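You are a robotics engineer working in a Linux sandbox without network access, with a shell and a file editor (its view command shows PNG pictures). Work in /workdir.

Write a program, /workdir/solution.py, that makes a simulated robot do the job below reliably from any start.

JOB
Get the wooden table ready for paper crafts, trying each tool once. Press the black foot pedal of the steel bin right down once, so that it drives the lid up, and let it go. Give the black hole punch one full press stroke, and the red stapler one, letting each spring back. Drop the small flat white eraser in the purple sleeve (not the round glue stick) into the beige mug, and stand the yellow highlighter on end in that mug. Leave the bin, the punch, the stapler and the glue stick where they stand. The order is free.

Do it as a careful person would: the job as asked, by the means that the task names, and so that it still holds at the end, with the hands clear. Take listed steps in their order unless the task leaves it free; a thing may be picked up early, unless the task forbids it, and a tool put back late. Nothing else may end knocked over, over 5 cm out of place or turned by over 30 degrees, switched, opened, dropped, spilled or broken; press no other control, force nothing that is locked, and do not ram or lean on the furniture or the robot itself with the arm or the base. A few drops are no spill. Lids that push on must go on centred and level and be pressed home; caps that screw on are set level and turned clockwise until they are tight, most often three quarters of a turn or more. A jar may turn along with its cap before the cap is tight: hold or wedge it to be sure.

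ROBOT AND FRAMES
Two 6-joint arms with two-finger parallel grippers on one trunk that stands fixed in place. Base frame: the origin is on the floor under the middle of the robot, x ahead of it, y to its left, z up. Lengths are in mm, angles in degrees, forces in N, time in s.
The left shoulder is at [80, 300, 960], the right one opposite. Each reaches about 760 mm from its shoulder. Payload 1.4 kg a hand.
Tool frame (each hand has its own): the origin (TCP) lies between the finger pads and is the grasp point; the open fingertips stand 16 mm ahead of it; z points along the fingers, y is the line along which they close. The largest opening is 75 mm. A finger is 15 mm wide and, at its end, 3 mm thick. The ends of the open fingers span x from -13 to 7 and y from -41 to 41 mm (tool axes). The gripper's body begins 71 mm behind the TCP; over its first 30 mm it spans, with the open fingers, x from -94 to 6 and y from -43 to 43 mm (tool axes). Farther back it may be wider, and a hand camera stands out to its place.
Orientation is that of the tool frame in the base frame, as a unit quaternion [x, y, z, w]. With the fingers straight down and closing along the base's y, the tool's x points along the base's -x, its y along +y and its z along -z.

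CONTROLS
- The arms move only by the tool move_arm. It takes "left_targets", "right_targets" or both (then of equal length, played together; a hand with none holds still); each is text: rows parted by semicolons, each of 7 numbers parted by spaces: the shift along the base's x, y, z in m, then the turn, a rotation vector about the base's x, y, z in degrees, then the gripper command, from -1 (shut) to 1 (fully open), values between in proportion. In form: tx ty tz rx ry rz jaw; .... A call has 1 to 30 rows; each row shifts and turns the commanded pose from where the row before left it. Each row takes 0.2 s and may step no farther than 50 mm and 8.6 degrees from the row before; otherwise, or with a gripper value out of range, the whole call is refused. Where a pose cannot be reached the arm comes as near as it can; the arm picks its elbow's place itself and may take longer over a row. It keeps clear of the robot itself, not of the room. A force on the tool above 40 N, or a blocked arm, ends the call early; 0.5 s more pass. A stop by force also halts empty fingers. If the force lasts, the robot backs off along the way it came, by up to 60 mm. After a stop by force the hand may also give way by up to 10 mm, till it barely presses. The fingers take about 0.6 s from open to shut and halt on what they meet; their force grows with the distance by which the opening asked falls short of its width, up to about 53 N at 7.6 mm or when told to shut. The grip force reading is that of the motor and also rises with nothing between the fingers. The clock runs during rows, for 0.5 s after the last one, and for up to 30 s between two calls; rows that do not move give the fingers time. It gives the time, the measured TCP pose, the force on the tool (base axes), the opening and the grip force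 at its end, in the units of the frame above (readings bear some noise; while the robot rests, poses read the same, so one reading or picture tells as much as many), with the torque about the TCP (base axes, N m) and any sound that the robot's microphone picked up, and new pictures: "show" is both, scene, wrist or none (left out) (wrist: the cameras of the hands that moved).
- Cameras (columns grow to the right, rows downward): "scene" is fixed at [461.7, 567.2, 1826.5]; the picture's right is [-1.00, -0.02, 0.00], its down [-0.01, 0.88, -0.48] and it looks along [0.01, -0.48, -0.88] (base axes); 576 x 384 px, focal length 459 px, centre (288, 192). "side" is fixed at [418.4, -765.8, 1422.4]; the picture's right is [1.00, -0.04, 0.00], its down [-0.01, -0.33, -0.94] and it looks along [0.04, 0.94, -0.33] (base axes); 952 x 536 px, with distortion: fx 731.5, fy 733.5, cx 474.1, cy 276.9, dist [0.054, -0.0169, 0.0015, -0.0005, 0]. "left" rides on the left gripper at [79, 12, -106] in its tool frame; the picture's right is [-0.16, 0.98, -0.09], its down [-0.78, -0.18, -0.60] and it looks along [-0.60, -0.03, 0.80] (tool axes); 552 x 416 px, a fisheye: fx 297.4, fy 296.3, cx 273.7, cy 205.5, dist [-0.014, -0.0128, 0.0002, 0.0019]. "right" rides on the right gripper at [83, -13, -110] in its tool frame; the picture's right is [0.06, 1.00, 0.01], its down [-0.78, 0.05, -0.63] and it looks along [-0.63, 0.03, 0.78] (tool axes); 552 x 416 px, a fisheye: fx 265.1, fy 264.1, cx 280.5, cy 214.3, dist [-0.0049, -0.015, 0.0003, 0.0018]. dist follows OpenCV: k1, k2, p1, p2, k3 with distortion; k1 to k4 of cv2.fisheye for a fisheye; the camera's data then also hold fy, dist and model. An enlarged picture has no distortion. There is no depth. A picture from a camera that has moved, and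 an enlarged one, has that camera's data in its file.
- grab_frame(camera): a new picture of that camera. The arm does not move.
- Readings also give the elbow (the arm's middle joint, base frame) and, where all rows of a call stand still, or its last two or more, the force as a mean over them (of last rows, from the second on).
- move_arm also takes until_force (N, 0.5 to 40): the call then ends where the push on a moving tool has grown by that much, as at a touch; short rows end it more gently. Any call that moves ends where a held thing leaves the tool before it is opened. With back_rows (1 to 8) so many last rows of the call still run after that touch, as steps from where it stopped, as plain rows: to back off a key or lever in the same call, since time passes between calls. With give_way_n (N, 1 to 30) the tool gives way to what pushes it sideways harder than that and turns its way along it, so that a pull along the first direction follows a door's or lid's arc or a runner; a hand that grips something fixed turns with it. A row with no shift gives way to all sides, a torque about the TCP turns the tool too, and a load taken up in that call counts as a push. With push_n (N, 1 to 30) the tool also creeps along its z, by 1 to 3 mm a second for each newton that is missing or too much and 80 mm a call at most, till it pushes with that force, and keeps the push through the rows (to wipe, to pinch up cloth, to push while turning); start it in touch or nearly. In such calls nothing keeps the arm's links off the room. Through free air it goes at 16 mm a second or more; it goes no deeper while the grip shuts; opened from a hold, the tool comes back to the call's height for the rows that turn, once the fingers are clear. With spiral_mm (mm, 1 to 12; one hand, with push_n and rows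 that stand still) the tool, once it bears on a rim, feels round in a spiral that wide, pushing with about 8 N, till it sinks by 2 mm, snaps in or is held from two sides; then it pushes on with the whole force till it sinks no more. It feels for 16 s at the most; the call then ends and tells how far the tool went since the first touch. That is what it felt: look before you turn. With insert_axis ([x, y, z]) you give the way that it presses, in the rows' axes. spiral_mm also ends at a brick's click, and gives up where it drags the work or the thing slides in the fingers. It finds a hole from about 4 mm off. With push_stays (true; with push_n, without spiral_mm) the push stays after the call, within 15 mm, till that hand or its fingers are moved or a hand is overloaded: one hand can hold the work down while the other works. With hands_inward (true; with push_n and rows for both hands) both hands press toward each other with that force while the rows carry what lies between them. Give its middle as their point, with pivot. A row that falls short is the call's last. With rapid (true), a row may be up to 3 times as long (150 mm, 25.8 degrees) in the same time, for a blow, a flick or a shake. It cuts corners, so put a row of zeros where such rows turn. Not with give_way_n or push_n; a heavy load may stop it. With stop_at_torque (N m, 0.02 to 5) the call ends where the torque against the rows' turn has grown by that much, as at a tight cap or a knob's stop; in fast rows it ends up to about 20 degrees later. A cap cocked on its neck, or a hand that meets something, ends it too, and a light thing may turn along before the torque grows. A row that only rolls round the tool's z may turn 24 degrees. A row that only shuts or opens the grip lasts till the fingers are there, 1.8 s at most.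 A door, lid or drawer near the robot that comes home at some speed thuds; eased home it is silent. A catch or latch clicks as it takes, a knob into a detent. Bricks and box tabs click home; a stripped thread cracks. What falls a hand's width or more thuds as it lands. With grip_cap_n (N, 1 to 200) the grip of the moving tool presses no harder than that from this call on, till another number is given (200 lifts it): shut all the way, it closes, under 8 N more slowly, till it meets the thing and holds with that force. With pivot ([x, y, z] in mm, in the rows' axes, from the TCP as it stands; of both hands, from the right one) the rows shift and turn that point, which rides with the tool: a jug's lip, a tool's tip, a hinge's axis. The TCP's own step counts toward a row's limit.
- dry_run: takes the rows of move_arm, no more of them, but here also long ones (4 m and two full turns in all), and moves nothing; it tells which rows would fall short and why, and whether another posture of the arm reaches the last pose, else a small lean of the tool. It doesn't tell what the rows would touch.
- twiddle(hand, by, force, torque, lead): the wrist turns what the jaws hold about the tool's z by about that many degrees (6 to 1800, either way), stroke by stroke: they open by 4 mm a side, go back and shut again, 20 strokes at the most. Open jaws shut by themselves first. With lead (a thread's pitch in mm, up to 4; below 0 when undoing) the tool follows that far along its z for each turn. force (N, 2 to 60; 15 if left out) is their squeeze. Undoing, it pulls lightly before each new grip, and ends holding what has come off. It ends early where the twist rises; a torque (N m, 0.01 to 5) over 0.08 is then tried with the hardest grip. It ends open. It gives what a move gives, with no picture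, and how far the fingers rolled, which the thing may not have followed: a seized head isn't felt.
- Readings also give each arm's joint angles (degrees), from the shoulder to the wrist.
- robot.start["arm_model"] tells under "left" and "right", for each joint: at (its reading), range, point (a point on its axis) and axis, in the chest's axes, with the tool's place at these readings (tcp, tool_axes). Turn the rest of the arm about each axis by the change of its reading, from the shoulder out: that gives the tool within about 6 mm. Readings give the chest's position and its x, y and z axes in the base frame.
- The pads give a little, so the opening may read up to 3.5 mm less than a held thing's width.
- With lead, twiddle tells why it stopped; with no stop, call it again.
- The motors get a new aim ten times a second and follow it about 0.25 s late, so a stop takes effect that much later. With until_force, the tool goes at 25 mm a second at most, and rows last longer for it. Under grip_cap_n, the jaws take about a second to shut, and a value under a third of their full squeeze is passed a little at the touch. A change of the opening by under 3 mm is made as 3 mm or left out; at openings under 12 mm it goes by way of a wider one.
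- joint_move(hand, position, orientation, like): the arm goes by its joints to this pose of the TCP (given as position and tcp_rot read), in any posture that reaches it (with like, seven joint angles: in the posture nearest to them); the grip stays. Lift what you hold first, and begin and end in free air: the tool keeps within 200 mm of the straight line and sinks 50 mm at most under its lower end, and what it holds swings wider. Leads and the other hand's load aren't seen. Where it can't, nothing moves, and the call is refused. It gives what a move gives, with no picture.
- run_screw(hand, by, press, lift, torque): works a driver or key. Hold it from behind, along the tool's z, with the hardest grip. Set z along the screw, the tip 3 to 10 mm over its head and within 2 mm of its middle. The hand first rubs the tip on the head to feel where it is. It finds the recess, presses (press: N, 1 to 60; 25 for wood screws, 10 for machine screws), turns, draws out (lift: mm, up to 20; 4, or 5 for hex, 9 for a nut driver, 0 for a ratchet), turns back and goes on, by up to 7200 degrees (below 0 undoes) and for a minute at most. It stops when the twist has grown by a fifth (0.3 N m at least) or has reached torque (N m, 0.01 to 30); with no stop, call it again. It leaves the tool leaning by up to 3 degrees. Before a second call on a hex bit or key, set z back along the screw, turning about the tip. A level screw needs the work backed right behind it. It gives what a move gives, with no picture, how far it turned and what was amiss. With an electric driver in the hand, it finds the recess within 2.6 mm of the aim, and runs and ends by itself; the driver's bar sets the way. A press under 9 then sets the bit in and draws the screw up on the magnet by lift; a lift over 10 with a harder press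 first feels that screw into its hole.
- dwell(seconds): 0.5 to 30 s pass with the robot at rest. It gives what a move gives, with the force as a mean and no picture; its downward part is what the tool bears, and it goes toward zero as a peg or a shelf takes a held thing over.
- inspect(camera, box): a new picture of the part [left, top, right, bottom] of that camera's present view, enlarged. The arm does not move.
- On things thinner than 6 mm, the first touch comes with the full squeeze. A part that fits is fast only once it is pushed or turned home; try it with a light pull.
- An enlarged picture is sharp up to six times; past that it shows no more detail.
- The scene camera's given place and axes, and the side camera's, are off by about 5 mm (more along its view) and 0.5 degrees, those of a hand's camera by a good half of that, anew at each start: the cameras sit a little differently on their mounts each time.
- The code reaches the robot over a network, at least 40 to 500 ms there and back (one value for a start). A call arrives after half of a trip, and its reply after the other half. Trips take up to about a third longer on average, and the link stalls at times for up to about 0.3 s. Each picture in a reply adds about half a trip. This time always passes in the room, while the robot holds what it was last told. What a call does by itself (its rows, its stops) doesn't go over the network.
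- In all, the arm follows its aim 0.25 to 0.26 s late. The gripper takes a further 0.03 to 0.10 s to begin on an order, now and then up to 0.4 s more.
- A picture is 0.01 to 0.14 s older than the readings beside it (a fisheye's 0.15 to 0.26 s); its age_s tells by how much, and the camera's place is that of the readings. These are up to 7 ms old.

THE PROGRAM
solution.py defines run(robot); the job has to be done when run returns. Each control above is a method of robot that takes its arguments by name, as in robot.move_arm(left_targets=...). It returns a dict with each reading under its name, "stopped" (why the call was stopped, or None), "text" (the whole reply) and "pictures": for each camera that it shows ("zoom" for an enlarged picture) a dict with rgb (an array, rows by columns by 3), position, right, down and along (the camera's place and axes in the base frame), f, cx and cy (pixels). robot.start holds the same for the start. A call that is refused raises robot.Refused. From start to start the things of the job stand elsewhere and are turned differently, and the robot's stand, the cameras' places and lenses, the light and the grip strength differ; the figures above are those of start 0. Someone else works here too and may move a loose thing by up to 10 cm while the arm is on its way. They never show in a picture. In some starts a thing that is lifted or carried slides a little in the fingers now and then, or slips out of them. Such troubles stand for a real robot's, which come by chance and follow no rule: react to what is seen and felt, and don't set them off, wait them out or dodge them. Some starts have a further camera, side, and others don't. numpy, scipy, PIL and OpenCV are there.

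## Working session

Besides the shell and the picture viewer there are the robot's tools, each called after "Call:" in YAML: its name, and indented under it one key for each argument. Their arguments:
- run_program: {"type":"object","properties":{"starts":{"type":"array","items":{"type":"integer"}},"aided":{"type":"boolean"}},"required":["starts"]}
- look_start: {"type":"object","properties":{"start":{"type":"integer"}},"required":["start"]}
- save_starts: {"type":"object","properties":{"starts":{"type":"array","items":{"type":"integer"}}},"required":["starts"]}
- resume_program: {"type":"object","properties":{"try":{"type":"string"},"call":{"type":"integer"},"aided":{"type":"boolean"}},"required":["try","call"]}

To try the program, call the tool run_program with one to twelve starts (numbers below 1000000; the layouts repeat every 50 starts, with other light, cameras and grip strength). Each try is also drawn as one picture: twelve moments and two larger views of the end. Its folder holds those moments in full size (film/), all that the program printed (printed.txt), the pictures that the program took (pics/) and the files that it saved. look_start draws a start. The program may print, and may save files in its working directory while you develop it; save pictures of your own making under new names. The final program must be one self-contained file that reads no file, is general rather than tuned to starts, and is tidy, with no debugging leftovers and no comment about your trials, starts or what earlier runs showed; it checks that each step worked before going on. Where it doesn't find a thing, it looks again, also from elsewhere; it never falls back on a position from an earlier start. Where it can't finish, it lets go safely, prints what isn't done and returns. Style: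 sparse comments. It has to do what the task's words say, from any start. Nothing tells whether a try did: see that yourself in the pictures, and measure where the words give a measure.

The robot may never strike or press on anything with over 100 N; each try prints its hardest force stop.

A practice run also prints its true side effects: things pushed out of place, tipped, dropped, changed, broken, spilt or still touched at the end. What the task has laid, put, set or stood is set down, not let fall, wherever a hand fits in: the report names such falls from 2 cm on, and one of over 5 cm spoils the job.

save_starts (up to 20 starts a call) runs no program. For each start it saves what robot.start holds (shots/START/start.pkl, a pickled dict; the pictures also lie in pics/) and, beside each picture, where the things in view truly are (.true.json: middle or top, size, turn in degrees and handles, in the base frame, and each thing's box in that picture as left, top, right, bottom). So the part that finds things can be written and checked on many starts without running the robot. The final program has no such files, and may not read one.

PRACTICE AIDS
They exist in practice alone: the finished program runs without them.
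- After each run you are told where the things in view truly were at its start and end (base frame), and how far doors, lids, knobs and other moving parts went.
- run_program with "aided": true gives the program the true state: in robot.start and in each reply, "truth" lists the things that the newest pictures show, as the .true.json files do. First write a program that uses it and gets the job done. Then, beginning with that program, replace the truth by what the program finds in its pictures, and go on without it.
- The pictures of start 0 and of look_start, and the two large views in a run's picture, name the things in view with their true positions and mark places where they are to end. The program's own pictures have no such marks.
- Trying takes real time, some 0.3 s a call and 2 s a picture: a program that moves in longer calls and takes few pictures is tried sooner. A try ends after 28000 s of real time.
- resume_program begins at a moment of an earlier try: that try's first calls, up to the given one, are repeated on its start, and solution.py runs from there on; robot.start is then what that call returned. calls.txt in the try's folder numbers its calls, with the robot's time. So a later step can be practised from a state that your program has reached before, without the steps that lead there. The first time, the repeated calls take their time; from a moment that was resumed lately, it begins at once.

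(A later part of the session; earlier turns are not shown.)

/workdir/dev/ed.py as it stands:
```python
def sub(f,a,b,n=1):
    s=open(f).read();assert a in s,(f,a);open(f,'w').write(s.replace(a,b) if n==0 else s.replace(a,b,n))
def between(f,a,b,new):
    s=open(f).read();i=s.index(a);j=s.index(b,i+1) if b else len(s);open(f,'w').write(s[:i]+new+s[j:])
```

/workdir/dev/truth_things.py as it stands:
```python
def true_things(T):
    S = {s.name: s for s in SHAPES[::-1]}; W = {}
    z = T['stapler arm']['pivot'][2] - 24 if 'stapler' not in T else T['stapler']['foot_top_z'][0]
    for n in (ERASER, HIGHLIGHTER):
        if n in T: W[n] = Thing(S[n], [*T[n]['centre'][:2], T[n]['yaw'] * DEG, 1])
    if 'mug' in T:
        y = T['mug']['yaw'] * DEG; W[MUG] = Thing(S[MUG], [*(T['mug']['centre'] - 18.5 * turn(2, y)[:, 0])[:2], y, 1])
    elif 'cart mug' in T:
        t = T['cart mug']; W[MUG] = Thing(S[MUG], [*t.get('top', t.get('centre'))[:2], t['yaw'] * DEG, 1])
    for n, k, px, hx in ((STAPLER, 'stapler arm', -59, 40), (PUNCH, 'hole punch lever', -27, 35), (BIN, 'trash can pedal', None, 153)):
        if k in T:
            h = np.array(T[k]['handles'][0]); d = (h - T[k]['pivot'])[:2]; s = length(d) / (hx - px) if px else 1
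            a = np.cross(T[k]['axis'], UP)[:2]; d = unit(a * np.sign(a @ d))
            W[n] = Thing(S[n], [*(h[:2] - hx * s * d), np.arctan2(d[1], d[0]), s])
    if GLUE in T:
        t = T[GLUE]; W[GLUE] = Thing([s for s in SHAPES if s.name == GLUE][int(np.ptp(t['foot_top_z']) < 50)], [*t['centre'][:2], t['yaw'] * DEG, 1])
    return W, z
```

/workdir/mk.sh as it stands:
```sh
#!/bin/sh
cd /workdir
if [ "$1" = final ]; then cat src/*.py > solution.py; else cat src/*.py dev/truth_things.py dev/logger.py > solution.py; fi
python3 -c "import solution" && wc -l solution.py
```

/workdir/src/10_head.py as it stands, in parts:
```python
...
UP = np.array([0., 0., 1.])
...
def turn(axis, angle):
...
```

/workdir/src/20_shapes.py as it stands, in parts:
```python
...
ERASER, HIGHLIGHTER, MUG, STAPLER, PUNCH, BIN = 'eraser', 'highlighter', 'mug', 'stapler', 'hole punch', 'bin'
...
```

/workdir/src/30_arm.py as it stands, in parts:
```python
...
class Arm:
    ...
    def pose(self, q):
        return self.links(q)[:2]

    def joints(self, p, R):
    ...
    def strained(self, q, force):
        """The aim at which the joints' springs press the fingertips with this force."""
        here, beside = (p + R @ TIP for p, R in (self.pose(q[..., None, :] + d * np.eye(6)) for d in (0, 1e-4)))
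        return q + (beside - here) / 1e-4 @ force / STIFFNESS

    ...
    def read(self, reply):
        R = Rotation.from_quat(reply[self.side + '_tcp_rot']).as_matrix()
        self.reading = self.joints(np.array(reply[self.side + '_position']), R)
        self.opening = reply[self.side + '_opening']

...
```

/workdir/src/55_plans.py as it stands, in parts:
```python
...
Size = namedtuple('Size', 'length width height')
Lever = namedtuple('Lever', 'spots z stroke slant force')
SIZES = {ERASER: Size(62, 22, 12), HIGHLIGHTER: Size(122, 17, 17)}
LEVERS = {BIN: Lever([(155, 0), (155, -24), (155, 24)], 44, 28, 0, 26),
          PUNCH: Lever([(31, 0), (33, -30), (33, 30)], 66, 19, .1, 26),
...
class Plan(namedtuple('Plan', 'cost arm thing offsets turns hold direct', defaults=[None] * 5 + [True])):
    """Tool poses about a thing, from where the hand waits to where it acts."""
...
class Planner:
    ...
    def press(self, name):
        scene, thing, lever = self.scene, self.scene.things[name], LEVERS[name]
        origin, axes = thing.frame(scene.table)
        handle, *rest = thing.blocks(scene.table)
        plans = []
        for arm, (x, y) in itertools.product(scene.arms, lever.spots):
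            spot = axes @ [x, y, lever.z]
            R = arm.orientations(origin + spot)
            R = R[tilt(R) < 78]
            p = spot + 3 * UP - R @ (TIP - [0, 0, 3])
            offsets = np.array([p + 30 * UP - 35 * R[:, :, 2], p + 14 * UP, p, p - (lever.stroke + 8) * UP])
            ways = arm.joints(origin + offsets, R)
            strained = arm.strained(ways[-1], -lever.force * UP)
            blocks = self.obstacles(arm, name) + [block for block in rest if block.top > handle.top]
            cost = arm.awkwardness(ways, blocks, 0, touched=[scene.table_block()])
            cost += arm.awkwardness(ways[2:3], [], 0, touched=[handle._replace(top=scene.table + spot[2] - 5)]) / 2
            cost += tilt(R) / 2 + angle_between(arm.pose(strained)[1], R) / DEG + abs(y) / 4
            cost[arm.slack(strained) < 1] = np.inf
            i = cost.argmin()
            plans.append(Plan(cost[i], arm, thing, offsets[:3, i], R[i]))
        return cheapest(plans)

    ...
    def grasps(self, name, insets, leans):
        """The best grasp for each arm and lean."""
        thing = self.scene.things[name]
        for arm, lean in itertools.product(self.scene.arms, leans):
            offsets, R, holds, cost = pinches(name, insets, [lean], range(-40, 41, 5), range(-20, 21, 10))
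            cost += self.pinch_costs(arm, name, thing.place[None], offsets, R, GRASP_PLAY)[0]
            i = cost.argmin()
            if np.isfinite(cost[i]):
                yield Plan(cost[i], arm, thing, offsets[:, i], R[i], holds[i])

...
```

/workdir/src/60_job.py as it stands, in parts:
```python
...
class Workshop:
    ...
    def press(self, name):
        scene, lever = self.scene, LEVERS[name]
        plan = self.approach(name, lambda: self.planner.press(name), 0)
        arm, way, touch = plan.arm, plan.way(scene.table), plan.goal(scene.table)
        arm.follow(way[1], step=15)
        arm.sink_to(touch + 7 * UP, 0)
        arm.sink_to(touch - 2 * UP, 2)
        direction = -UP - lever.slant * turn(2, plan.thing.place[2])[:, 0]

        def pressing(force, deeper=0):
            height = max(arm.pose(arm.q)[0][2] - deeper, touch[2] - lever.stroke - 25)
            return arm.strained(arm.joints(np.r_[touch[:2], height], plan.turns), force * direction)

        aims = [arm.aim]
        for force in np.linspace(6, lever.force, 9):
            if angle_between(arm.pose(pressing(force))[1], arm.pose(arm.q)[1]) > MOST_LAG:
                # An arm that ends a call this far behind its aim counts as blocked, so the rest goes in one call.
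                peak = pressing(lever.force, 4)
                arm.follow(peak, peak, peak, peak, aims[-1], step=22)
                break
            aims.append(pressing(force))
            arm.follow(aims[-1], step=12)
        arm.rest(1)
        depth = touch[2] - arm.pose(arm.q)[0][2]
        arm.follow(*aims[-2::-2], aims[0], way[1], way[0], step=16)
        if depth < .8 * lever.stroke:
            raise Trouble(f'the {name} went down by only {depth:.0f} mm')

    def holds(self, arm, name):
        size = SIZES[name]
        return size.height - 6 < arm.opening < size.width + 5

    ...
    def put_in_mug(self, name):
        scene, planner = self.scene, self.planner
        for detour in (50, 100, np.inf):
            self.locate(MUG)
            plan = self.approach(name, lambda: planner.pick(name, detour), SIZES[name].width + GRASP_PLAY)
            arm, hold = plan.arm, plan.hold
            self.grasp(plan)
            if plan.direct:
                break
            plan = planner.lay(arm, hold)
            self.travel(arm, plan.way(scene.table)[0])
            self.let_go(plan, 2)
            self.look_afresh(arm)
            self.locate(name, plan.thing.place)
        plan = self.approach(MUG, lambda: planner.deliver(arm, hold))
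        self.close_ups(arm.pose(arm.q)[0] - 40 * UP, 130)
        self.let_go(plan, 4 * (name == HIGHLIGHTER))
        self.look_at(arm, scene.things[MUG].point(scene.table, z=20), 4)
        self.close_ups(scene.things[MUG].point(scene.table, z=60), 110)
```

View /workdir/runs/009_start0/film.png

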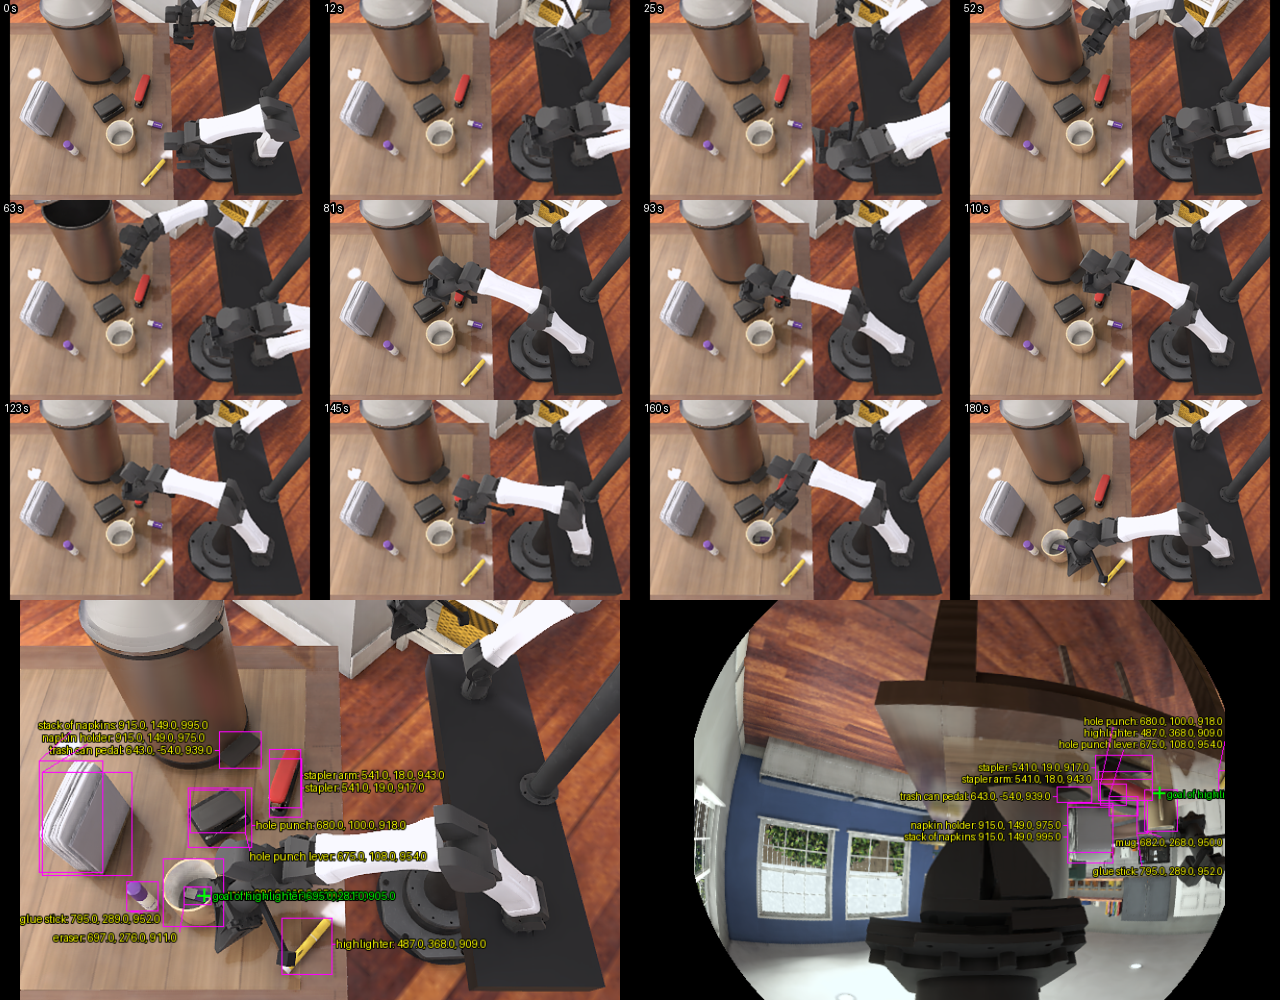

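```bash
cd /workdir; cat > /tmp/e.py <<'EOF'
exec(open('/workdir/dev/ed.py').read())
f='src/55_plans.py'
sub(f,"""        thing = self.scene.things[name]
        for arm, lean in itertools.product(self.scene.arms, leans):""","""        thing = self.scene.things[name]
        yaw = turn(2, thing.place[2])
        for arm, lean in itertools.product(self.scene.arms, leans):""")
sub(f,"yield Plan(cost[i], arm, thing, offsets[:, i], R[i], holds[i])","yield Plan(cost[i], arm, thing, offsets[:, i] @ yaw.T, yaw @ R[i], holds[i])")
between(f,"Lever = named","SIZES","Lever = namedtuple('Lever', 'spots z stroke drift slope')\n")
between(f,"LEVERS =","GRASP_PLAY","""LEVERS = {BIN: Lever([(155, 0), (155, -24), (155, 24)], 44, 28, 2, 0),
          PUNCH: Lever([(32, 0), (33, -30), (33, 30)], 66, 19, 8, .3),
          STAPLER: Lever([(48, 0)], 60, 17, 3, 0)}
PRESS_FORCE = 26
""")
sub(f,"-lever.force * UP","-PRESS_FORCE * UP")
f='src/60_job.py'
between(f,"        direction = -UP","        aims = [arm.aim]","""        forward = turn(2, plan.thing.place[2])[:, 0]

        def pressing(force, deeper=0):
            depth = min(touch[2] - arm.pose(arm.q)[0][2] + deeper, lever.stroke + 25)
            share = np.clip(depth / lever.stroke, 0, 1)
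            point = touch - depth * UP + share * lever.drift * forward
            return arm.strained(arm.joints(point, plan.turns), force * ((1 - share) * lever.slope * forward - UP))

""")
sub(f,"lever.force","PRESS_FORCE",0)
EOF
python3 /tmp/e.py && ./mk.sh
```

```text
1278 solution.py
```

Call:
run_program:
  starts: [0,1,2,3,4,14]
  aided: true

```text
start 0: the program ran to its end; ended at 176 s after 116 calls; force stops 0; side effects: none; picture: runs/010_start0/film.png
truly, at the start (base frame, mm): trash can pedal middle [644.0, -54.0, 939.0], turned to -0.0 degrees (shut 0.0, open 6.0); hole punch lever middle [677.0, 106.0, 954.0], turned to -0.0 degrees (shut 0.0, open 16.0); stapler arm middle [541.0, 18.0, 943.0], turned to -0.0 degrees (shut 0.0, open 9.0); eraser middle [484.0, 173.0, 906.0], turned -16.0 degrees; cart mug top [611.0, 245.0, 905.0], turned -121.0 degrees; highlighter middle [487.0, 368.0, 909.0], turned -131.0 degrees; mug middle [601.0, 229.0, 950.0], turned -121.0 degrees; stapler middle [541.0, 19.0, 917.0], turned -103.0 degrees; hole punch middle [683.0, 98.0, 918.0], turned -144.0 degrees
truly, at the end (base frame, mm): trash can pedal middle [643.0, -54.0, 939.0], turned to -0.0 degrees (shut 0.0, open 6.0); hole punch lever middle [677.0, 106.0, 954.0], turned to -0.0 degrees (shut 0.0, open 16.0); stapler arm middle [541.0, 18.0, 943.0], turned to -0.0 degrees (shut 0.0, open 9.0); eraser middle [619.0, 243.0, 911.0], turned -18.0 degrees; cart mug top [611.0, 245.0, 905.0], turned -121.0 degrees; highlighter middle [476.0, 362.0, 909.0], turned -119.0 degrees; mug middle [601.0, 229.0, 950.0], turned -121.0 degrees; hole punch middle [683.0, 98.0, 918.0], turned -144.0 degrees; stapler middle [541.0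, 19.0, 917.0], turned -103.0 degrees; glue stick middle [795.0, 289.0, 952.0], turned 134.0 degrees
truly, parts that move: trash can pedal turns from 0 (shut) to 6 (open) degrees: -0 at the start, -0 to 6.5 on the way, -0 at the end; hole punch lever turns from 0 (shut) to 16 (open) degrees: -0 at the start, -0 to 16 on the way, -0 at the end; stapler arm turns from 0 (shut) to 9 (open) degrees: -0 at the start, -0 to 9 on the way, -0 at the end; trash can lid turns from 0 (shut) to 94 (open) degrees: -0 at the start, -0 to 25.8 on the way, -0 at the end
the left arm stopped (stopped in row 6 (left hand): the held thing left the tool; the commanded pose is now the measured one)

start 1: the program ran to its end; ended at 127 s after 62 calls; force stops 0; side effects: hole punch lever is still touched; picture: runs/010_start1/film.png
truly, at the start (base frame, mm): trash can pedal middle [714.0, -323.0, 949.0], turned to -0.0 degrees (shut 0.0, open 6.0); hole punch lever middle [757.0, 21.0, 967.0], turned to -0.0 degrees (shut 0.0, open 16.0); stapler arm middle [617.0, -59.0, 951.0], turned to -0.0 degrees (shut 0.0, open 9.0); eraser middle [549.0, 62.0, 916.0], turned -104.0 degrees; cart mug top [693.0, 140.0, 915.0], turned 71.0 degrees; highlighter middle [594.0, 293.0, 918.0], turned -141.0 degrees; stapler middle [616.0, -58.0, 926.0], turned -64.0 degrees; mug middle [699.0, 157.0, 960.0], turned 71.0 degrees
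truly, at the end (base frame, mm): trash can pedal middle [714.0, -323.0, 949.0], turned to -0.0 degrees (shut 0.0, open 6.0); hole punch lever middle [756.0, 22.0, 965.0], turned to 2.1 degrees (shut 0.0, open 16.0); stapler arm middle [617.0, -59.0, 951.0], turned to -0.0 degrees (shut 0.0, open 9.0); eraser middle [549.0, 62.0, 916.0], turned -104.0 degrees; cart mug top [693.0, 140.0, 915.0], turned 71.0 degrees; highlighter middle [594.0, 293.0, 918.0], turned -141.0 degrees; hole punch middle [766.0, 17.0, 929.0], turned -118.0 degrees; mug middle [699.0, 157.0, 960.0], turned 71.0 degrees; stapler middle [616.0, -58.0, 926.0], turned -64.0 degrees; glue stick middle [892.0, 216.0, 921.0], turned 91.0 degrees; napkin holder middle [1014.0, -28.0, 985.0], turned 80.0 degrees; stack of napkins middle [1014.0, -28.0, 1005.0], turned 80.0 degrees; trash can middle [840.0, -242.0, 1082.0], turned -57.0 degrees; trash can lid middle [839.0, -242.0, 1273.0], turned to -0.0 degrees (shut 0.0, open 94.0)
truly, parts that move: trash can pedal turns from 0 (shut) to 6 (open) degrees: -0 at the start, -0 to 6.5 on the way, -0 at the end; hole punch lever turns from 0 (shut) to 16 (open) degrees: -0 at the start, -0 to 16 on the way, 2.1 at the end; stapler arm turns from 0 (shut) to 9 (open) degrees: -0 at the start, -0 to -0 on the way, -0 at the end; trash can lid turns from 0 (shut) to 94 (open) degrees: -0 at the start, -0 to 16.8 on the way, -0 at the end
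the left arm stopped (stopped in row 8 (left hand): the arm was blocked; the commanded pose is now the measured one)

start 2: the program ran to its end; ended at 234 s after 163 calls; force stops 0; side effects: none; picture: runs/010_start2/film.png
truly, at the start (base frame, mm): trash can pedal middle [552.0, -68.0, 933.0], turned to -0.0 degrees (shut 0.0, open 6.0); hole punch lever middle [646.0, 112.0, 951.0], turned to -0.0 degrees (shut 0.0, open 16.0); stapler arm middle [498.0, 34.0, 935.0], turned to -0.0 degrees (shut 0.0, open 9.0); eraser middle [437.0, 174.0, 899.0], turned 145.0 degrees; cart mug top [532.0, 236.0, 899.0], turned 24.0 degrees; highlighter middle [501.0, 410.0, 902.0], turned 166.0 degrees; mug middle [549.0, 243.0, 944.0], turned 24.0 degrees; stapler middle [497.0, 35.0, 910.0], turned -75.0 degrees; trash can middle [665.0, -166.0, 1066.0], turned -131.0 degrees; hole punch middle [654.0, 105.0, 913.0], turned -129.0 degrees
truly, at the end (base frame, mm): trash can pedal middle [552.0, -68.0, 933.0], turned to -0.0 degrees (shut 0.0, open 6.0); hole punch lever middle [646.0, 112.0, 951.0], turned to -0.0 degrees (shut 0.0, open 16.0); stapler arm middle [498.0, 34.0, 935.0], turned to -0.0 degrees (shut 0.0, open 9.0); eraser middle [531.0, 228.0, 904.0], turned 147.0 degrees; cart mug top [532.0, 236.0, 899.0], turned 24.0 degrees; highlighter middle [550.0, 256.0, 967.0], turned 70.0 degrees; mug middle [549.0, 243.0, 944.0], turned 24.0 degrees; stapler middle [497.0, 35.0, 910.0], turned -75.0 degrees; trash can middle [665.0, -166.0, 1066.0], turned -131.0 degrees; hole punch middle [654.0, 105.0, 913.0], turned -129.0 degrees
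truly, parts that move: trash can pedal turns from 0 (shut) to 6 (open) degrees: -0 at the start, -0 to 6.5 on the way, -0 at the end; hole punch lever turns from 0 (shut) to 16 (open) degrees: -0 at the start, -0 to 16 on the way, -0 at the end; stapler arm turns from 0 (shut) to 9 (open) degrees: -0 at the start, -0 to 9 on the way, -0 at the end; trash can lid turns from 0 (shut) to 94 (open) degrees: -0 at the start, -0 to 5.6 on the way, -0 at the end

start 3: the program ran to its end; ended at 207 s after 131 calls; force stops 0; side effects: none; picture: runs/010_start3/film.png
truly, at the start (base frame, mm): trash can pedal middle [626.0, -131.0, 930.0], turned to -0.0 degrees (shut 0.0, open 6.0); hole punch lever middle [712.0, 115.0, 944.0], turned to -0.0 degrees (shut 0.0, open 16.0); stapler arm middle [571.0, 41.0, 930.0], turned to -0.0 degrees (shut 0.0, open 9.0); eraser middle [507.0, 141.0, 896.0], turned -117.0 degrees; cart mug top [594.0, 285.0, 896.0], turned -47.0 degrees; highlighter middle [539.0, 432.0, 899.0], turned 63.0 degrees; mug middle [606.0, 272.0, 941.0], turned -47.0 degrees; stapler middle [571.0, 42.0, 906.0], turned -87.0 degrees; hole punch middle [717.0, 123.0, 908.0], turned -30.0 degrees; trash can middle [775.0, -120.0, 1063.0], turned -85.0 degrees
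truly, at the end (base frame, mm): trash can pedal middle [626.0, -131.0, 930.0], turned to -0.0 degrees (shut 0.0, open 6.0); hole punch lever middle [715.0, 120.0, 944.0], turned to -0.0 degrees (shut 0.0, open 16.0); stapler arm middle [571.0, 41.0, 930.0], turned to -0.0 degrees (shut 0.0, open 9.0); eraser middle [589.0, 297.0, 901.0], turned 178.0 degrees; cart mug top [594.0, 286.0, 896.0], turned -47.0 degrees; highlighter middle [612.0, 263.0, 956.0], turned 139.0 degrees; mug middle [606.0, 272.0, 941.0], turned -47.0 degrees; stapler middle [571.0, 42.0, 906.0], turned -87.0 degrees
truly, parts that move: trash can pedal turns from 0 (shut) to 6 (open) degrees: -0 at the start, -0 to 6.5 on the way, -0 at the end; hole punch lever turns from 0 (shut) to 16 (open) degrees: -0 at the start, -0 to 16 on the way, -0 at the end; stapler arm turns from 0 (shut) to 9 (open) degrees: -0 at the start, -0 to 9 on the way, -0 at the end; trash can lid turns from 0 (shut) to 94 (open) degrees: -0 at the start, -0 to 39.7 on the way, -0 at the end

start 4: the program ran to its end; ended at 309 s after 192 calls; force stops 0; side effects: none; picture: runs/010_start4/film.png
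truly, at the start (base frame, mm): trash can pedal middle [555.0, -235.0, 944.0], turned to -0.0 degrees (shut 0.0, open 6.0); hole punch lever middle [611.0, -107.0, 961.0], turned to -0.0 degrees (shut 0.0, open 16.0); stapler arm middle [444.0, -184.0, 947.0], turned to -0.0 degrees (shut 0.0, open 9.0); eraser middle [396.0, 43.0, 911.0], turned -131.0 degrees; cart mug top [503.0, 38.0, 910.0], turned -50.0 degrees; highlighter middle [592.0, 143.0, 913.0], turned -23.0 degrees; stapler middle [444.0, -183.0, 921.0], turned -111.0 degrees; mug middle [515.0, 24.0, 955.0], turned -50.0 degrees; trash can middle [666.0, -335.0, 1077.0], turned -132.0 degrees; hole punch middle [620.0, -102.0, 923.0], turned -62.0 degrees
truly, at the end (base frame, mm): trash can pedal middle [555.0, -235.0, 944.0], turned to -0.0 degrees (shut 0.0, open 6.0); hole punch lever middle [613.0, -106.0, 961.0], turned to -0.0 degrees (shut 0.0, open 16.0); stapler arm middle [444.0, -184.0, 947.0], turned to -0.0 degrees (shut 0.0, open 9.0); eraser middle [505.0, 34.0, 916.0], turned -13.0 degrees; cart mug top [503.0, 38.0, 910.0], turned -50.0 degrees; highlighter middle [509.0, 42.0, 982.0], turned 31.0 degrees; stapler middle [444.0, -183.0, 921.0], turned -111.0 degrees; mug middle [515.0, 24.0, 955.0], turned -50.0 degrees; trash can middle [666.0, -335.0, 1077.0], turned -132.0 degrees; hole punch middle [622.0, -102.0, 923.0], turned -62.0 degrees; trash can lid middle [665.0, -334.0, 1268.0], turned to -0.0 degrees (shut 0.0, open 94.0)
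truly, parts that move: trash can pedal turns from 0 (shut) to 6 (open) degrees: -0 at the start, -0 to 6.5 on the way, -0 at the end; hole punch lever turns from 0 (shut) to 16 (open) degrees: -0 at the start, -0 to 16 on the way, -0 at the end; stapler arm turns from 0 (shut) to 9 (open) degrees: -0 at the start, -0 to 9 on the way, -0 at the end; trash can lid turns from 0 (shut) to 94 (open) degrees: -0 at the start, -0 to 31.1 on the way, -0 at the end

start 14: the program ran to its end; ended at 268 s after 157 calls; force stops 0; side effects: none; picture: runs/010_start14/film.png
truly, at the start (base frame, mm): trash can pedal middle [664.0, -172.0, 933.0], turned to -0.0 degrees (shut 0.0, open 6.0); hole punch lever middle [701.0, 5.0, 948.0], turned to -0.0 degrees (shut 0.0, open 16.0); stapler arm middle [542.0, -48.0, 934.0], turned to -0.0 degrees (shut 0.0, open 9.0); eraser middle [510.0, 134.0, 900.0], turned 121.0 degrees; cart mug top [635.0, 139.0, 899.0], turned -13.0 degrees; highlighter middle [548.0, 239.0, 902.0], turned -165.0 degrees; mug middle [652.0, 135.0, 944.0], turned -13.0 degrees; stapler middle [541.0, -47.0, 910.0], turned -54.0 degrees; trash can middle [737.0, -303.0, 1066.0], turned -151.0 degrees; hole punch middle [711.0, 4.0, 912.0], turned -95.0 degrees
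truly, at the end (base frame, mm): trash can pedal middle [664.0, -172.0, 933.0], turned to -0.0 degrees (shut 0.0, open 6.0); hole punch lever middle [702.0, 5.0, 948.0], turned to -0.0 degrees (shut 0.0, open 16.0); stapler arm middle [542.0, -48.0, 934.0], turned to -0.0 degrees (shut 0.0, open 9.0); eraser middle [642.0, 135.0, 905.0], turned -171.0 degrees; cart mug top [635.0, 139.0, 899.0], turned -13.0 degrees; highlighter middle [641.0, 136.0, 971.0], turned 26.0 degrees; stapler middle [541.0, -47.0, 910.0], turned -54.0 degrees; mug middle [652.0, 135.0, 944.0], turned -13.0 degrees
truly, parts that move: trash can pedal turns from 0 (shut) to 6 (open) degrees: -0 at the start, -0 to 6.5 on the way, -0 at the end; hole punch lever turns from 0 (shut) to 16 (open) degrees: -0 at the start, -0 to -0 on the way, -0 at the end; stapler arm turns from 0 (shut) to 9 (open) degrees: -0 at the start, -0 to 9 on the way, -0 at the end; trash can lid turns from 0 (shut) to 94 (open) degrees: -0 at the start, -0 to 34.5 on the way, -0 at the end
```

```bash
cd /workdir; grep -v find runs/010_start14/notes.txt | cut -c1-150 | sed -n '16,34p;50,200p'; echo ==== 0; tail -n 8 runs/010_start0/notes.txt | cut -c1-170; echo ==== 1;  tail -n 17 runs/010_start1/notes.txt | cut -c1-170
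```

```text
[41|9]    at [  4.2   4.4 -41.6] rot 2 lag 31 aimz -128 open 0.0 [-3.5, -0.5, 22.8] 6.5 34.5 F=0 
[42|9]    at [ 6.2 17.7 50.1] rot 1 lag 1 aimz 9 open 0.0 [2.9, 0.3, -1.4] -0.0 -0.0 F=0 
[47|11] in place hole punch True {'sta': 2, 'hig': 0, 'era': 1, 'mug': 1, 'hol': 2, 'bin': 1, 'glu': 1, 'nap': 0} err(1,-3,1,-1)
[47|11] plan hole punch left cost 82 tilt 61 bank 31 None True [-30.9  58.6  40.1  21.9  14.7  27.2]
[48|11]    at [ 1.7  2.7 21.9] rot 1 lag 1 aimz -8 open 0.0 [6.1, -4.0, 2.4] -0.0  F=0 
[49|11]    at [-2.8  2.4  8.9] rot 2 lag 2 aimz -10 open 0.0 [12.9, -7.9, 2.3] -0.0  F=0 
[50|11]    at [-3.   2.   8.4] rot 2 lag 2 aimz -9 open 0.0 [8.2, -6.0, 2.9] -0.0  F=0 
[51|11]    at [ 1.  -0.2  8. ] rot 2 lag 2 aimz -9 open 0.0 [8.7, -5.8, 1.7] -0.0  F=0 
[52|11]    at [ 0.1 -0.1  7. ] rot 3 lag 3 aimz -18 open 0.0 [7.1, -6.7, 4.5] -0.0  F=0 
[53|11]    at [ 0.  -0.   7.1] rot 3 lag 3 aimz -20 open 0.0 [6.8, -5.1, 4.6] -0.0  F=0 
[63|11]    at [27.4 -4.4 44.7] rot 1 lag 1 aimz 3 open 0.0 [6.5, -4.1, 0.6] -0.0  F=26 
[68|13] in place stapler True {'sta': 2, 'hig': 1, 'era': 1, 'mug': 1, 'hol': 2, 'bin': 2, 'glu': 2, 'nap': 0} err(2,-1,2,-0)
[68|13] plan stapler right cost 46 tilt 30 bank -7 None True [ 33.8  43.9  48.9  57.2  -0.7 -13.8]
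[69|13]    at [ 1.3  1.5 19.9] rot 1 lag 1 aimz -6 open 0.0 [1.7, 1.2, 1.8] -0.0  F=0 
[70|13]    at [ 0.1 -0.7  5.2] rot 1 lag 1 aimz -4 open 0.0 [1.6, 1.2, 1.4] -0.0  F=0 
[71|13]    at [ 0.2 -1.7 -1. ] rot 1 lag 1 aimz -5 open 0.0 [5.5, 4.5, 5.8] -0.0  F=0 
[72|13]    at [ 0.3 -1.6 -1.2] rot 1 lag 1 aimz -6 open 0.0 [4.8, 4.4, 4.1] -0.0  F=0 
[73|13]    at [ 0.  -1.4 -1.1] rot 2 lag 2 aimz -7 open 0.0 [5.4, 5.2, 5.2] -0.0  F=0 
[74|13]    at [ 1.7  1.3 -3.8] rot 1 lag 7 aimz -29 open 0.0 [-9.5, -5.9, 1.0] 0.3  F=6 
[93|15]    at [-0.3 -1.1  2. ] rot 2 lag 2 aimz -14 open 50.1 [3.9, 0.6, 6.3] 
[94|15]       truth eraser [510.0, 134.0, 900.0] -> [505.0, 131.0, 900.0] 121.0 0
[94|15]    at [-1.   3.   0.4] rot 1 lag 1 aimz -13 open 21.8 [0.5, 0.6, 4.7] 
[95|15]       truth eraser [505.0, 131.0, 900.0] -> [497.0, 137.0, 947.0] 121.0 2
[95|15]    at [10.7  5.  48.2] rot 1 lag 1 aimz 11 open 21.8 [-1.8, -0.1, -3.3] 
[96|15]       truth eraser [497.0, 137.0, 947.0] -> [628.0, 132.0, 1047.0] 164.0 29
[99|17] in place mug True {'sta': 1, 'hig': 1, 'mug': 2, 'hol': 2, 'bin': 1, 'glu': 2, 'nap': 0} err(5,-3,3,-1)
[99|17] plan mug left cost 49 tilt 50 bank 0 -20 True [-15.8  38.9  58.7  32.5  -0.1   0.1]
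[102|19]       truth eraser [628.0, 132.0, 1047.0] -> [633.0, 133.0, 1011.0] 164.0 28
[102|19]    at [ 0.2 -3.7 16.3] rot 2 lag 2 aimz 10 open 21.8 [9.7, -2.5, 3.5] 
[103|19]       truth eraser [633.0, 133.0, 1011.0] -> [632.0, 139.0, 995.0] 165.0 28
[103|19]    at [-1.4  2.2  0.6] rot 1 lag 1 aimz 9 open 21.8 [8.6, -3.6, 2.8] 
[104|19]    at [-1.3  1.3  0.1] rot 1 lag 1 aimz 10 open 21.8 [-1.9, 0.1, -1.5] 
[105|19]       truth eraser [632.0, 139.0, 995.0] -> [634.0, 139.0, 999.0] 165.0 29
[105|19]    at [0.2 0.8 3.6] rot 1 lag 1 aimz 6 open 21.8 [-3.3, 0.7, -2.5] 
[106|19]       truth eraser [634.0, 139.0, 999.0] -> [642.0, 135.0, 905.0] -171.0 0
[106|19]    at [-0.4  0.6  3.6] rot 1 lag 1 aimz 6 open 37.9 [-5.3, 0.2, -2.2] 
[107|19]    at [-2.4  0.7 56.4] rot 0 lag 0 aimz -4 open 37.9 [-8.4, 3.1, -5.6] 
[116|24] in place highlighter True {'sta': 1, 'hig': 2, 'mug': 1, 'hol': 2, 'bin': 1, 'glu': 1, 'nap': 0} err(6,-3,3,-1)
[116|24] plan highlighter left cost 84 tilt 20 bank 0 -20 False [ -8.2  44.6  57.6  59.2   7.6 -21.5]
[117|24]    at [ 4.6  0.7 29.1] rot 1 lag 1 aimz -7 open 44.9 [2.1, -1.3, 3.4] 
[118|24]    at [ 0.1  0.9 -1.4] rot 1 lag 1 aimz -8 open 44.9 [3.1, -0.6, 4.1] 
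[119|24]    at [-0.1  0.2 -1.4] rot 1 lag 1 aimz -8 open 14.8 [3.8, -1.2, 5.4] 
[120|24]       truth highlighter [548.0, 239.0, 902.0] -> [537.0, 241.0, 955.0] -165.0 2
[120|24]    at [10.7 -2.1 52.2] rot 1 lag 1 aimz 7 open 14.8 [-6.9, 1.3, -3.8] 
[121|24]       truth highlighter [537.0, 241.0, 955.0] -> [495.0, 208.0, 958.0] 102.0 10
[122|24]       truth highlighter [495.0, 208.0, 958.0] -> [500.0, 204.0, 933.0] 101.0 11
[123|24]       truth highlighter [500.0, 204.0, 933.0] -> [502.0, 198.0, 904.0] 101.0 11
[123|24]    at [49.1 25.6  0.1] rot 95 lag 1 aimz -7 open 14.8 [1.9, 1.9, 5.6] 
[124|24]       truth highlighter [502.0, 198.0, 904.0] -> [512.0, 200.0, 902.0] 101.0 54
[124|24]    at [42.1 26.3  2.4] rot 95 lag 2 aimz -9 open 32.8 [1.4, 0.5, 1.4] 
[133|29] in place highlighter True {'sta': 1, 'mug': 1, 'hol': 1, 'bin': 1, 'glu': 1, 'nap': 0, 'hig': 2} err(7,-3,2,-1)
[133|29] plan highlighter left cost 23 tilt 30 bank 0 30 True [  7.7  37.8  79.8  60.6 -30.  -93.5]
[134|29]    at [ 8.3 -1.3 26.7] rot 1 lag 1 aimz -5 open 44.9 [-2.2, 1.3, 2.2] 
[135|29]    at [-0.3 -0.4 -0.6] rot 1 lag 1 aimz -7 open 44.9 [-0.7, 2.9, 2.8] 
[136|29]    at [-1.1 -0.2 -0.7] rot 1 lag 1 aimz -7 open 16.0 [1.4, 1.1, 3.2] 
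[137|29]       truth highlighter [508.0, 199.0, 902.0] -> [502.0, 210.0, 951.0] 102.0 38
[137|29]    at [13.5  2.6 48.4] rot 1 lag 1 aimz 10 open 16.0 [-0.3, -0.6, -2.2] 
[138|29]       truth highlighter [502.0, 210.0, 951.0] -> [616.0, 143.0, 1081.0] 158.0 97
[142|32] in place mug True {'sta': 2, 'mug': 2, 'hol': 3, 'bin': 2, 'glu': 3, 'nap': 0} err(7,-4,2,-1)
[142|32] plan mug left cost 11 tilt 55 bank 0 30 True [-15.9  36.7  65.4  22.9  -0.    0. ]
[145|34]       truth highlighter [616.0, 143.0, 1081.0] -> [629.0, 140.0, 976.0] -5.0 87
[145|34]    at [-5.7 -0.2 16.7] rot 2 lag 0 aimz -2 open 16.0 [-3.1, 0.0, -0.3] 
[146|34]       truth highlighter [629.0, 140.0, 976.0] -> [640.0, 136.0, 972.0] 13.0 89
[146|34]    at [ 4.   1.3 11.6] rot 4 lag 2 aimz -18 open 16.0 [5.0, -2.0, 4.4] 
[147|34]       truth highlighter [640.0, 136.0, 972.0] -> [645.0, 135.0, 972.0] 131.0 90
[147|34]    at [ 7.7 -1.1 11. ] rot 6 lag 4 aimz -21 open 16.0 [7.6, -2.0, 5.4] 
[148|34]    at [ 6.3  0.5 10.9] rot 7 lag 5 aimz -21 open 16.0 [6.4, -2.1, 3.6] 
[149|34]       truth highlighter [644.0, 135.0, 972.0] -> [640.0, 137.0, 972.0] 145.0 91
[149|34]    at [ 1.7  0.8 11. ] rot 7 lag 5 aimz -21 open 16.0 [6.9, -2.6, 2.3] 
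[150|34]    at [-6.3  0.8  0.1] rot 4 lag 2 aimz -10 open 33.0 [1.7, -0.4, 2.0] 
==== 0
[111|24] plan highlighter left cost 36 tilt 30 bank 0 30 True [-11.1  16.3 112.2  40.8  28.2 111.7]
[112|24]    at [ 6.7  0.9 26.9] rot 1 lag 1 aimz -6 open 45.1 [-1.7, -0.9, 0.9] 
[113|24]    at [-0.3  1.1  3.1] rot 1 lag 1 aimz -11 open 45.2 [-2.4, -2.3, 5.3] 
[114|24]    at [-0.2  1.   2.7] rot 1 lag 1 aimz -15 open 45.1 [-1.0, -4.2, 7.3] 
[115|24]       truth highlighter [487.0, 368.0, 909.0] -> [480.0, 374.0, 909.0] -121.0 18
[115|24]    at [ 0.3 -4.1  1.8] rot 2 lag 2 aimz -15 open 16.0 [-5.6, -1.0, 5.8] 
[116|24]       truth highlighter [480.0, 374.0, 909.0] -> [476.0, 362.0, 909.0] -119.0 0
[116|24] TROUBLE the left arm stopped (stopped in row 6 (left hand): the held thing left the tool; the commanded pose is now the measured one)
==== 1
[43|10]    at [  5.2  -3.1 -44.4] rot 2 lag 34 aimz -158 open 0.0 [-4.7, -0.4, 20.2] 6.5 16.8 F=0 
[44|10]    at [ 17.2 -10.5  52.2] rot 0 lag 0 aimz 5 open 0.0 [-1.1, 0.2, -1.3] -0.0 -0.0 F=0 
[50|13] find napkin holder False 
[50|13] in place hole punch True {'sta': 2, 'hig': 1, 'era': 0, 'mug': 1, 'hol': 3, 'bin': 3, 'glu': 1, 'nap': -1} err(-8,1,5,-0)
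[50|13] plan hole punch left cost 111 tilt 70 bank 45 None True [-28.   61.8  39.    9.7  15.8  42.8]
[51|13]    at [ 0.8  2.9 22.9] rot 1 lag 1 aimz -9 open 0.0 [-16.0, 8.9, -2.8] -0.0  F=0 
[52|13]    at [-2.9  0.5  7.6] rot 2 lag 2 aimz -9 open 0.0 [10.5, -5.7, 1.9] -0.0  F=0 
[53|13]    at [-2.1  0.4  7.7] rot 2 lag 2 aimz -10 open 0.0 [11.5, -6.6, 1.1] -0.0  F=0 
[54|13]    at [-1.3  0.3  7.6] rot 2 lag 2 aimz -10 open 0.0 [9.4, -5.2, 1.3] -0.0  F=0 
[55|13]    at [-1.4  0.1  7. ] rot 4 lag 4 aimz -19 open 0.0 [9.5, -5.0, 2.0] -0.0  F=0 
[56|13]    at [-1.3  0.2  6.8] rot 4 lag 4 aimz -20 open 0.0 [11.9, -7.0, 2.5] -0.0  F=0 
[57|13]    at [3.8 1.5 1.7] rot 2 lag 12 aimz -74 open 0.0 [-9.3, 5.1, 3.3] 2.9  F=6 
[58|13]    at [ 4.4  0.8 -5.4] rot 2 lag 17 aimz -103 open 0.0 [-9.6, 3.9, 6.0] 6.5  F=8 
[59|13]    at [  6.3   1.4 -12.4] rot 2 lag 22 aimz -131 open 0.0 [4.5, -2.4, 11.1] 10.7  F=11 
[60|13]    at [  7.5   1.9 -18.8] rot 1 lag 27 aimz -156 open 0.0 [3.6, -2.5, 13.2] 14.4  F=14 
[61|13]    at [  8.6   2.5 -24.9] rot 1 lag 32 aimz -179 open 0.0 [3.2, -1.6, 14.8] 16.0  F=16 
[62|13] TROUBLE the left arm stopped (stopped in row 8 (left hand): the arm was blocked; the commanded pose is now the measured one)
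```

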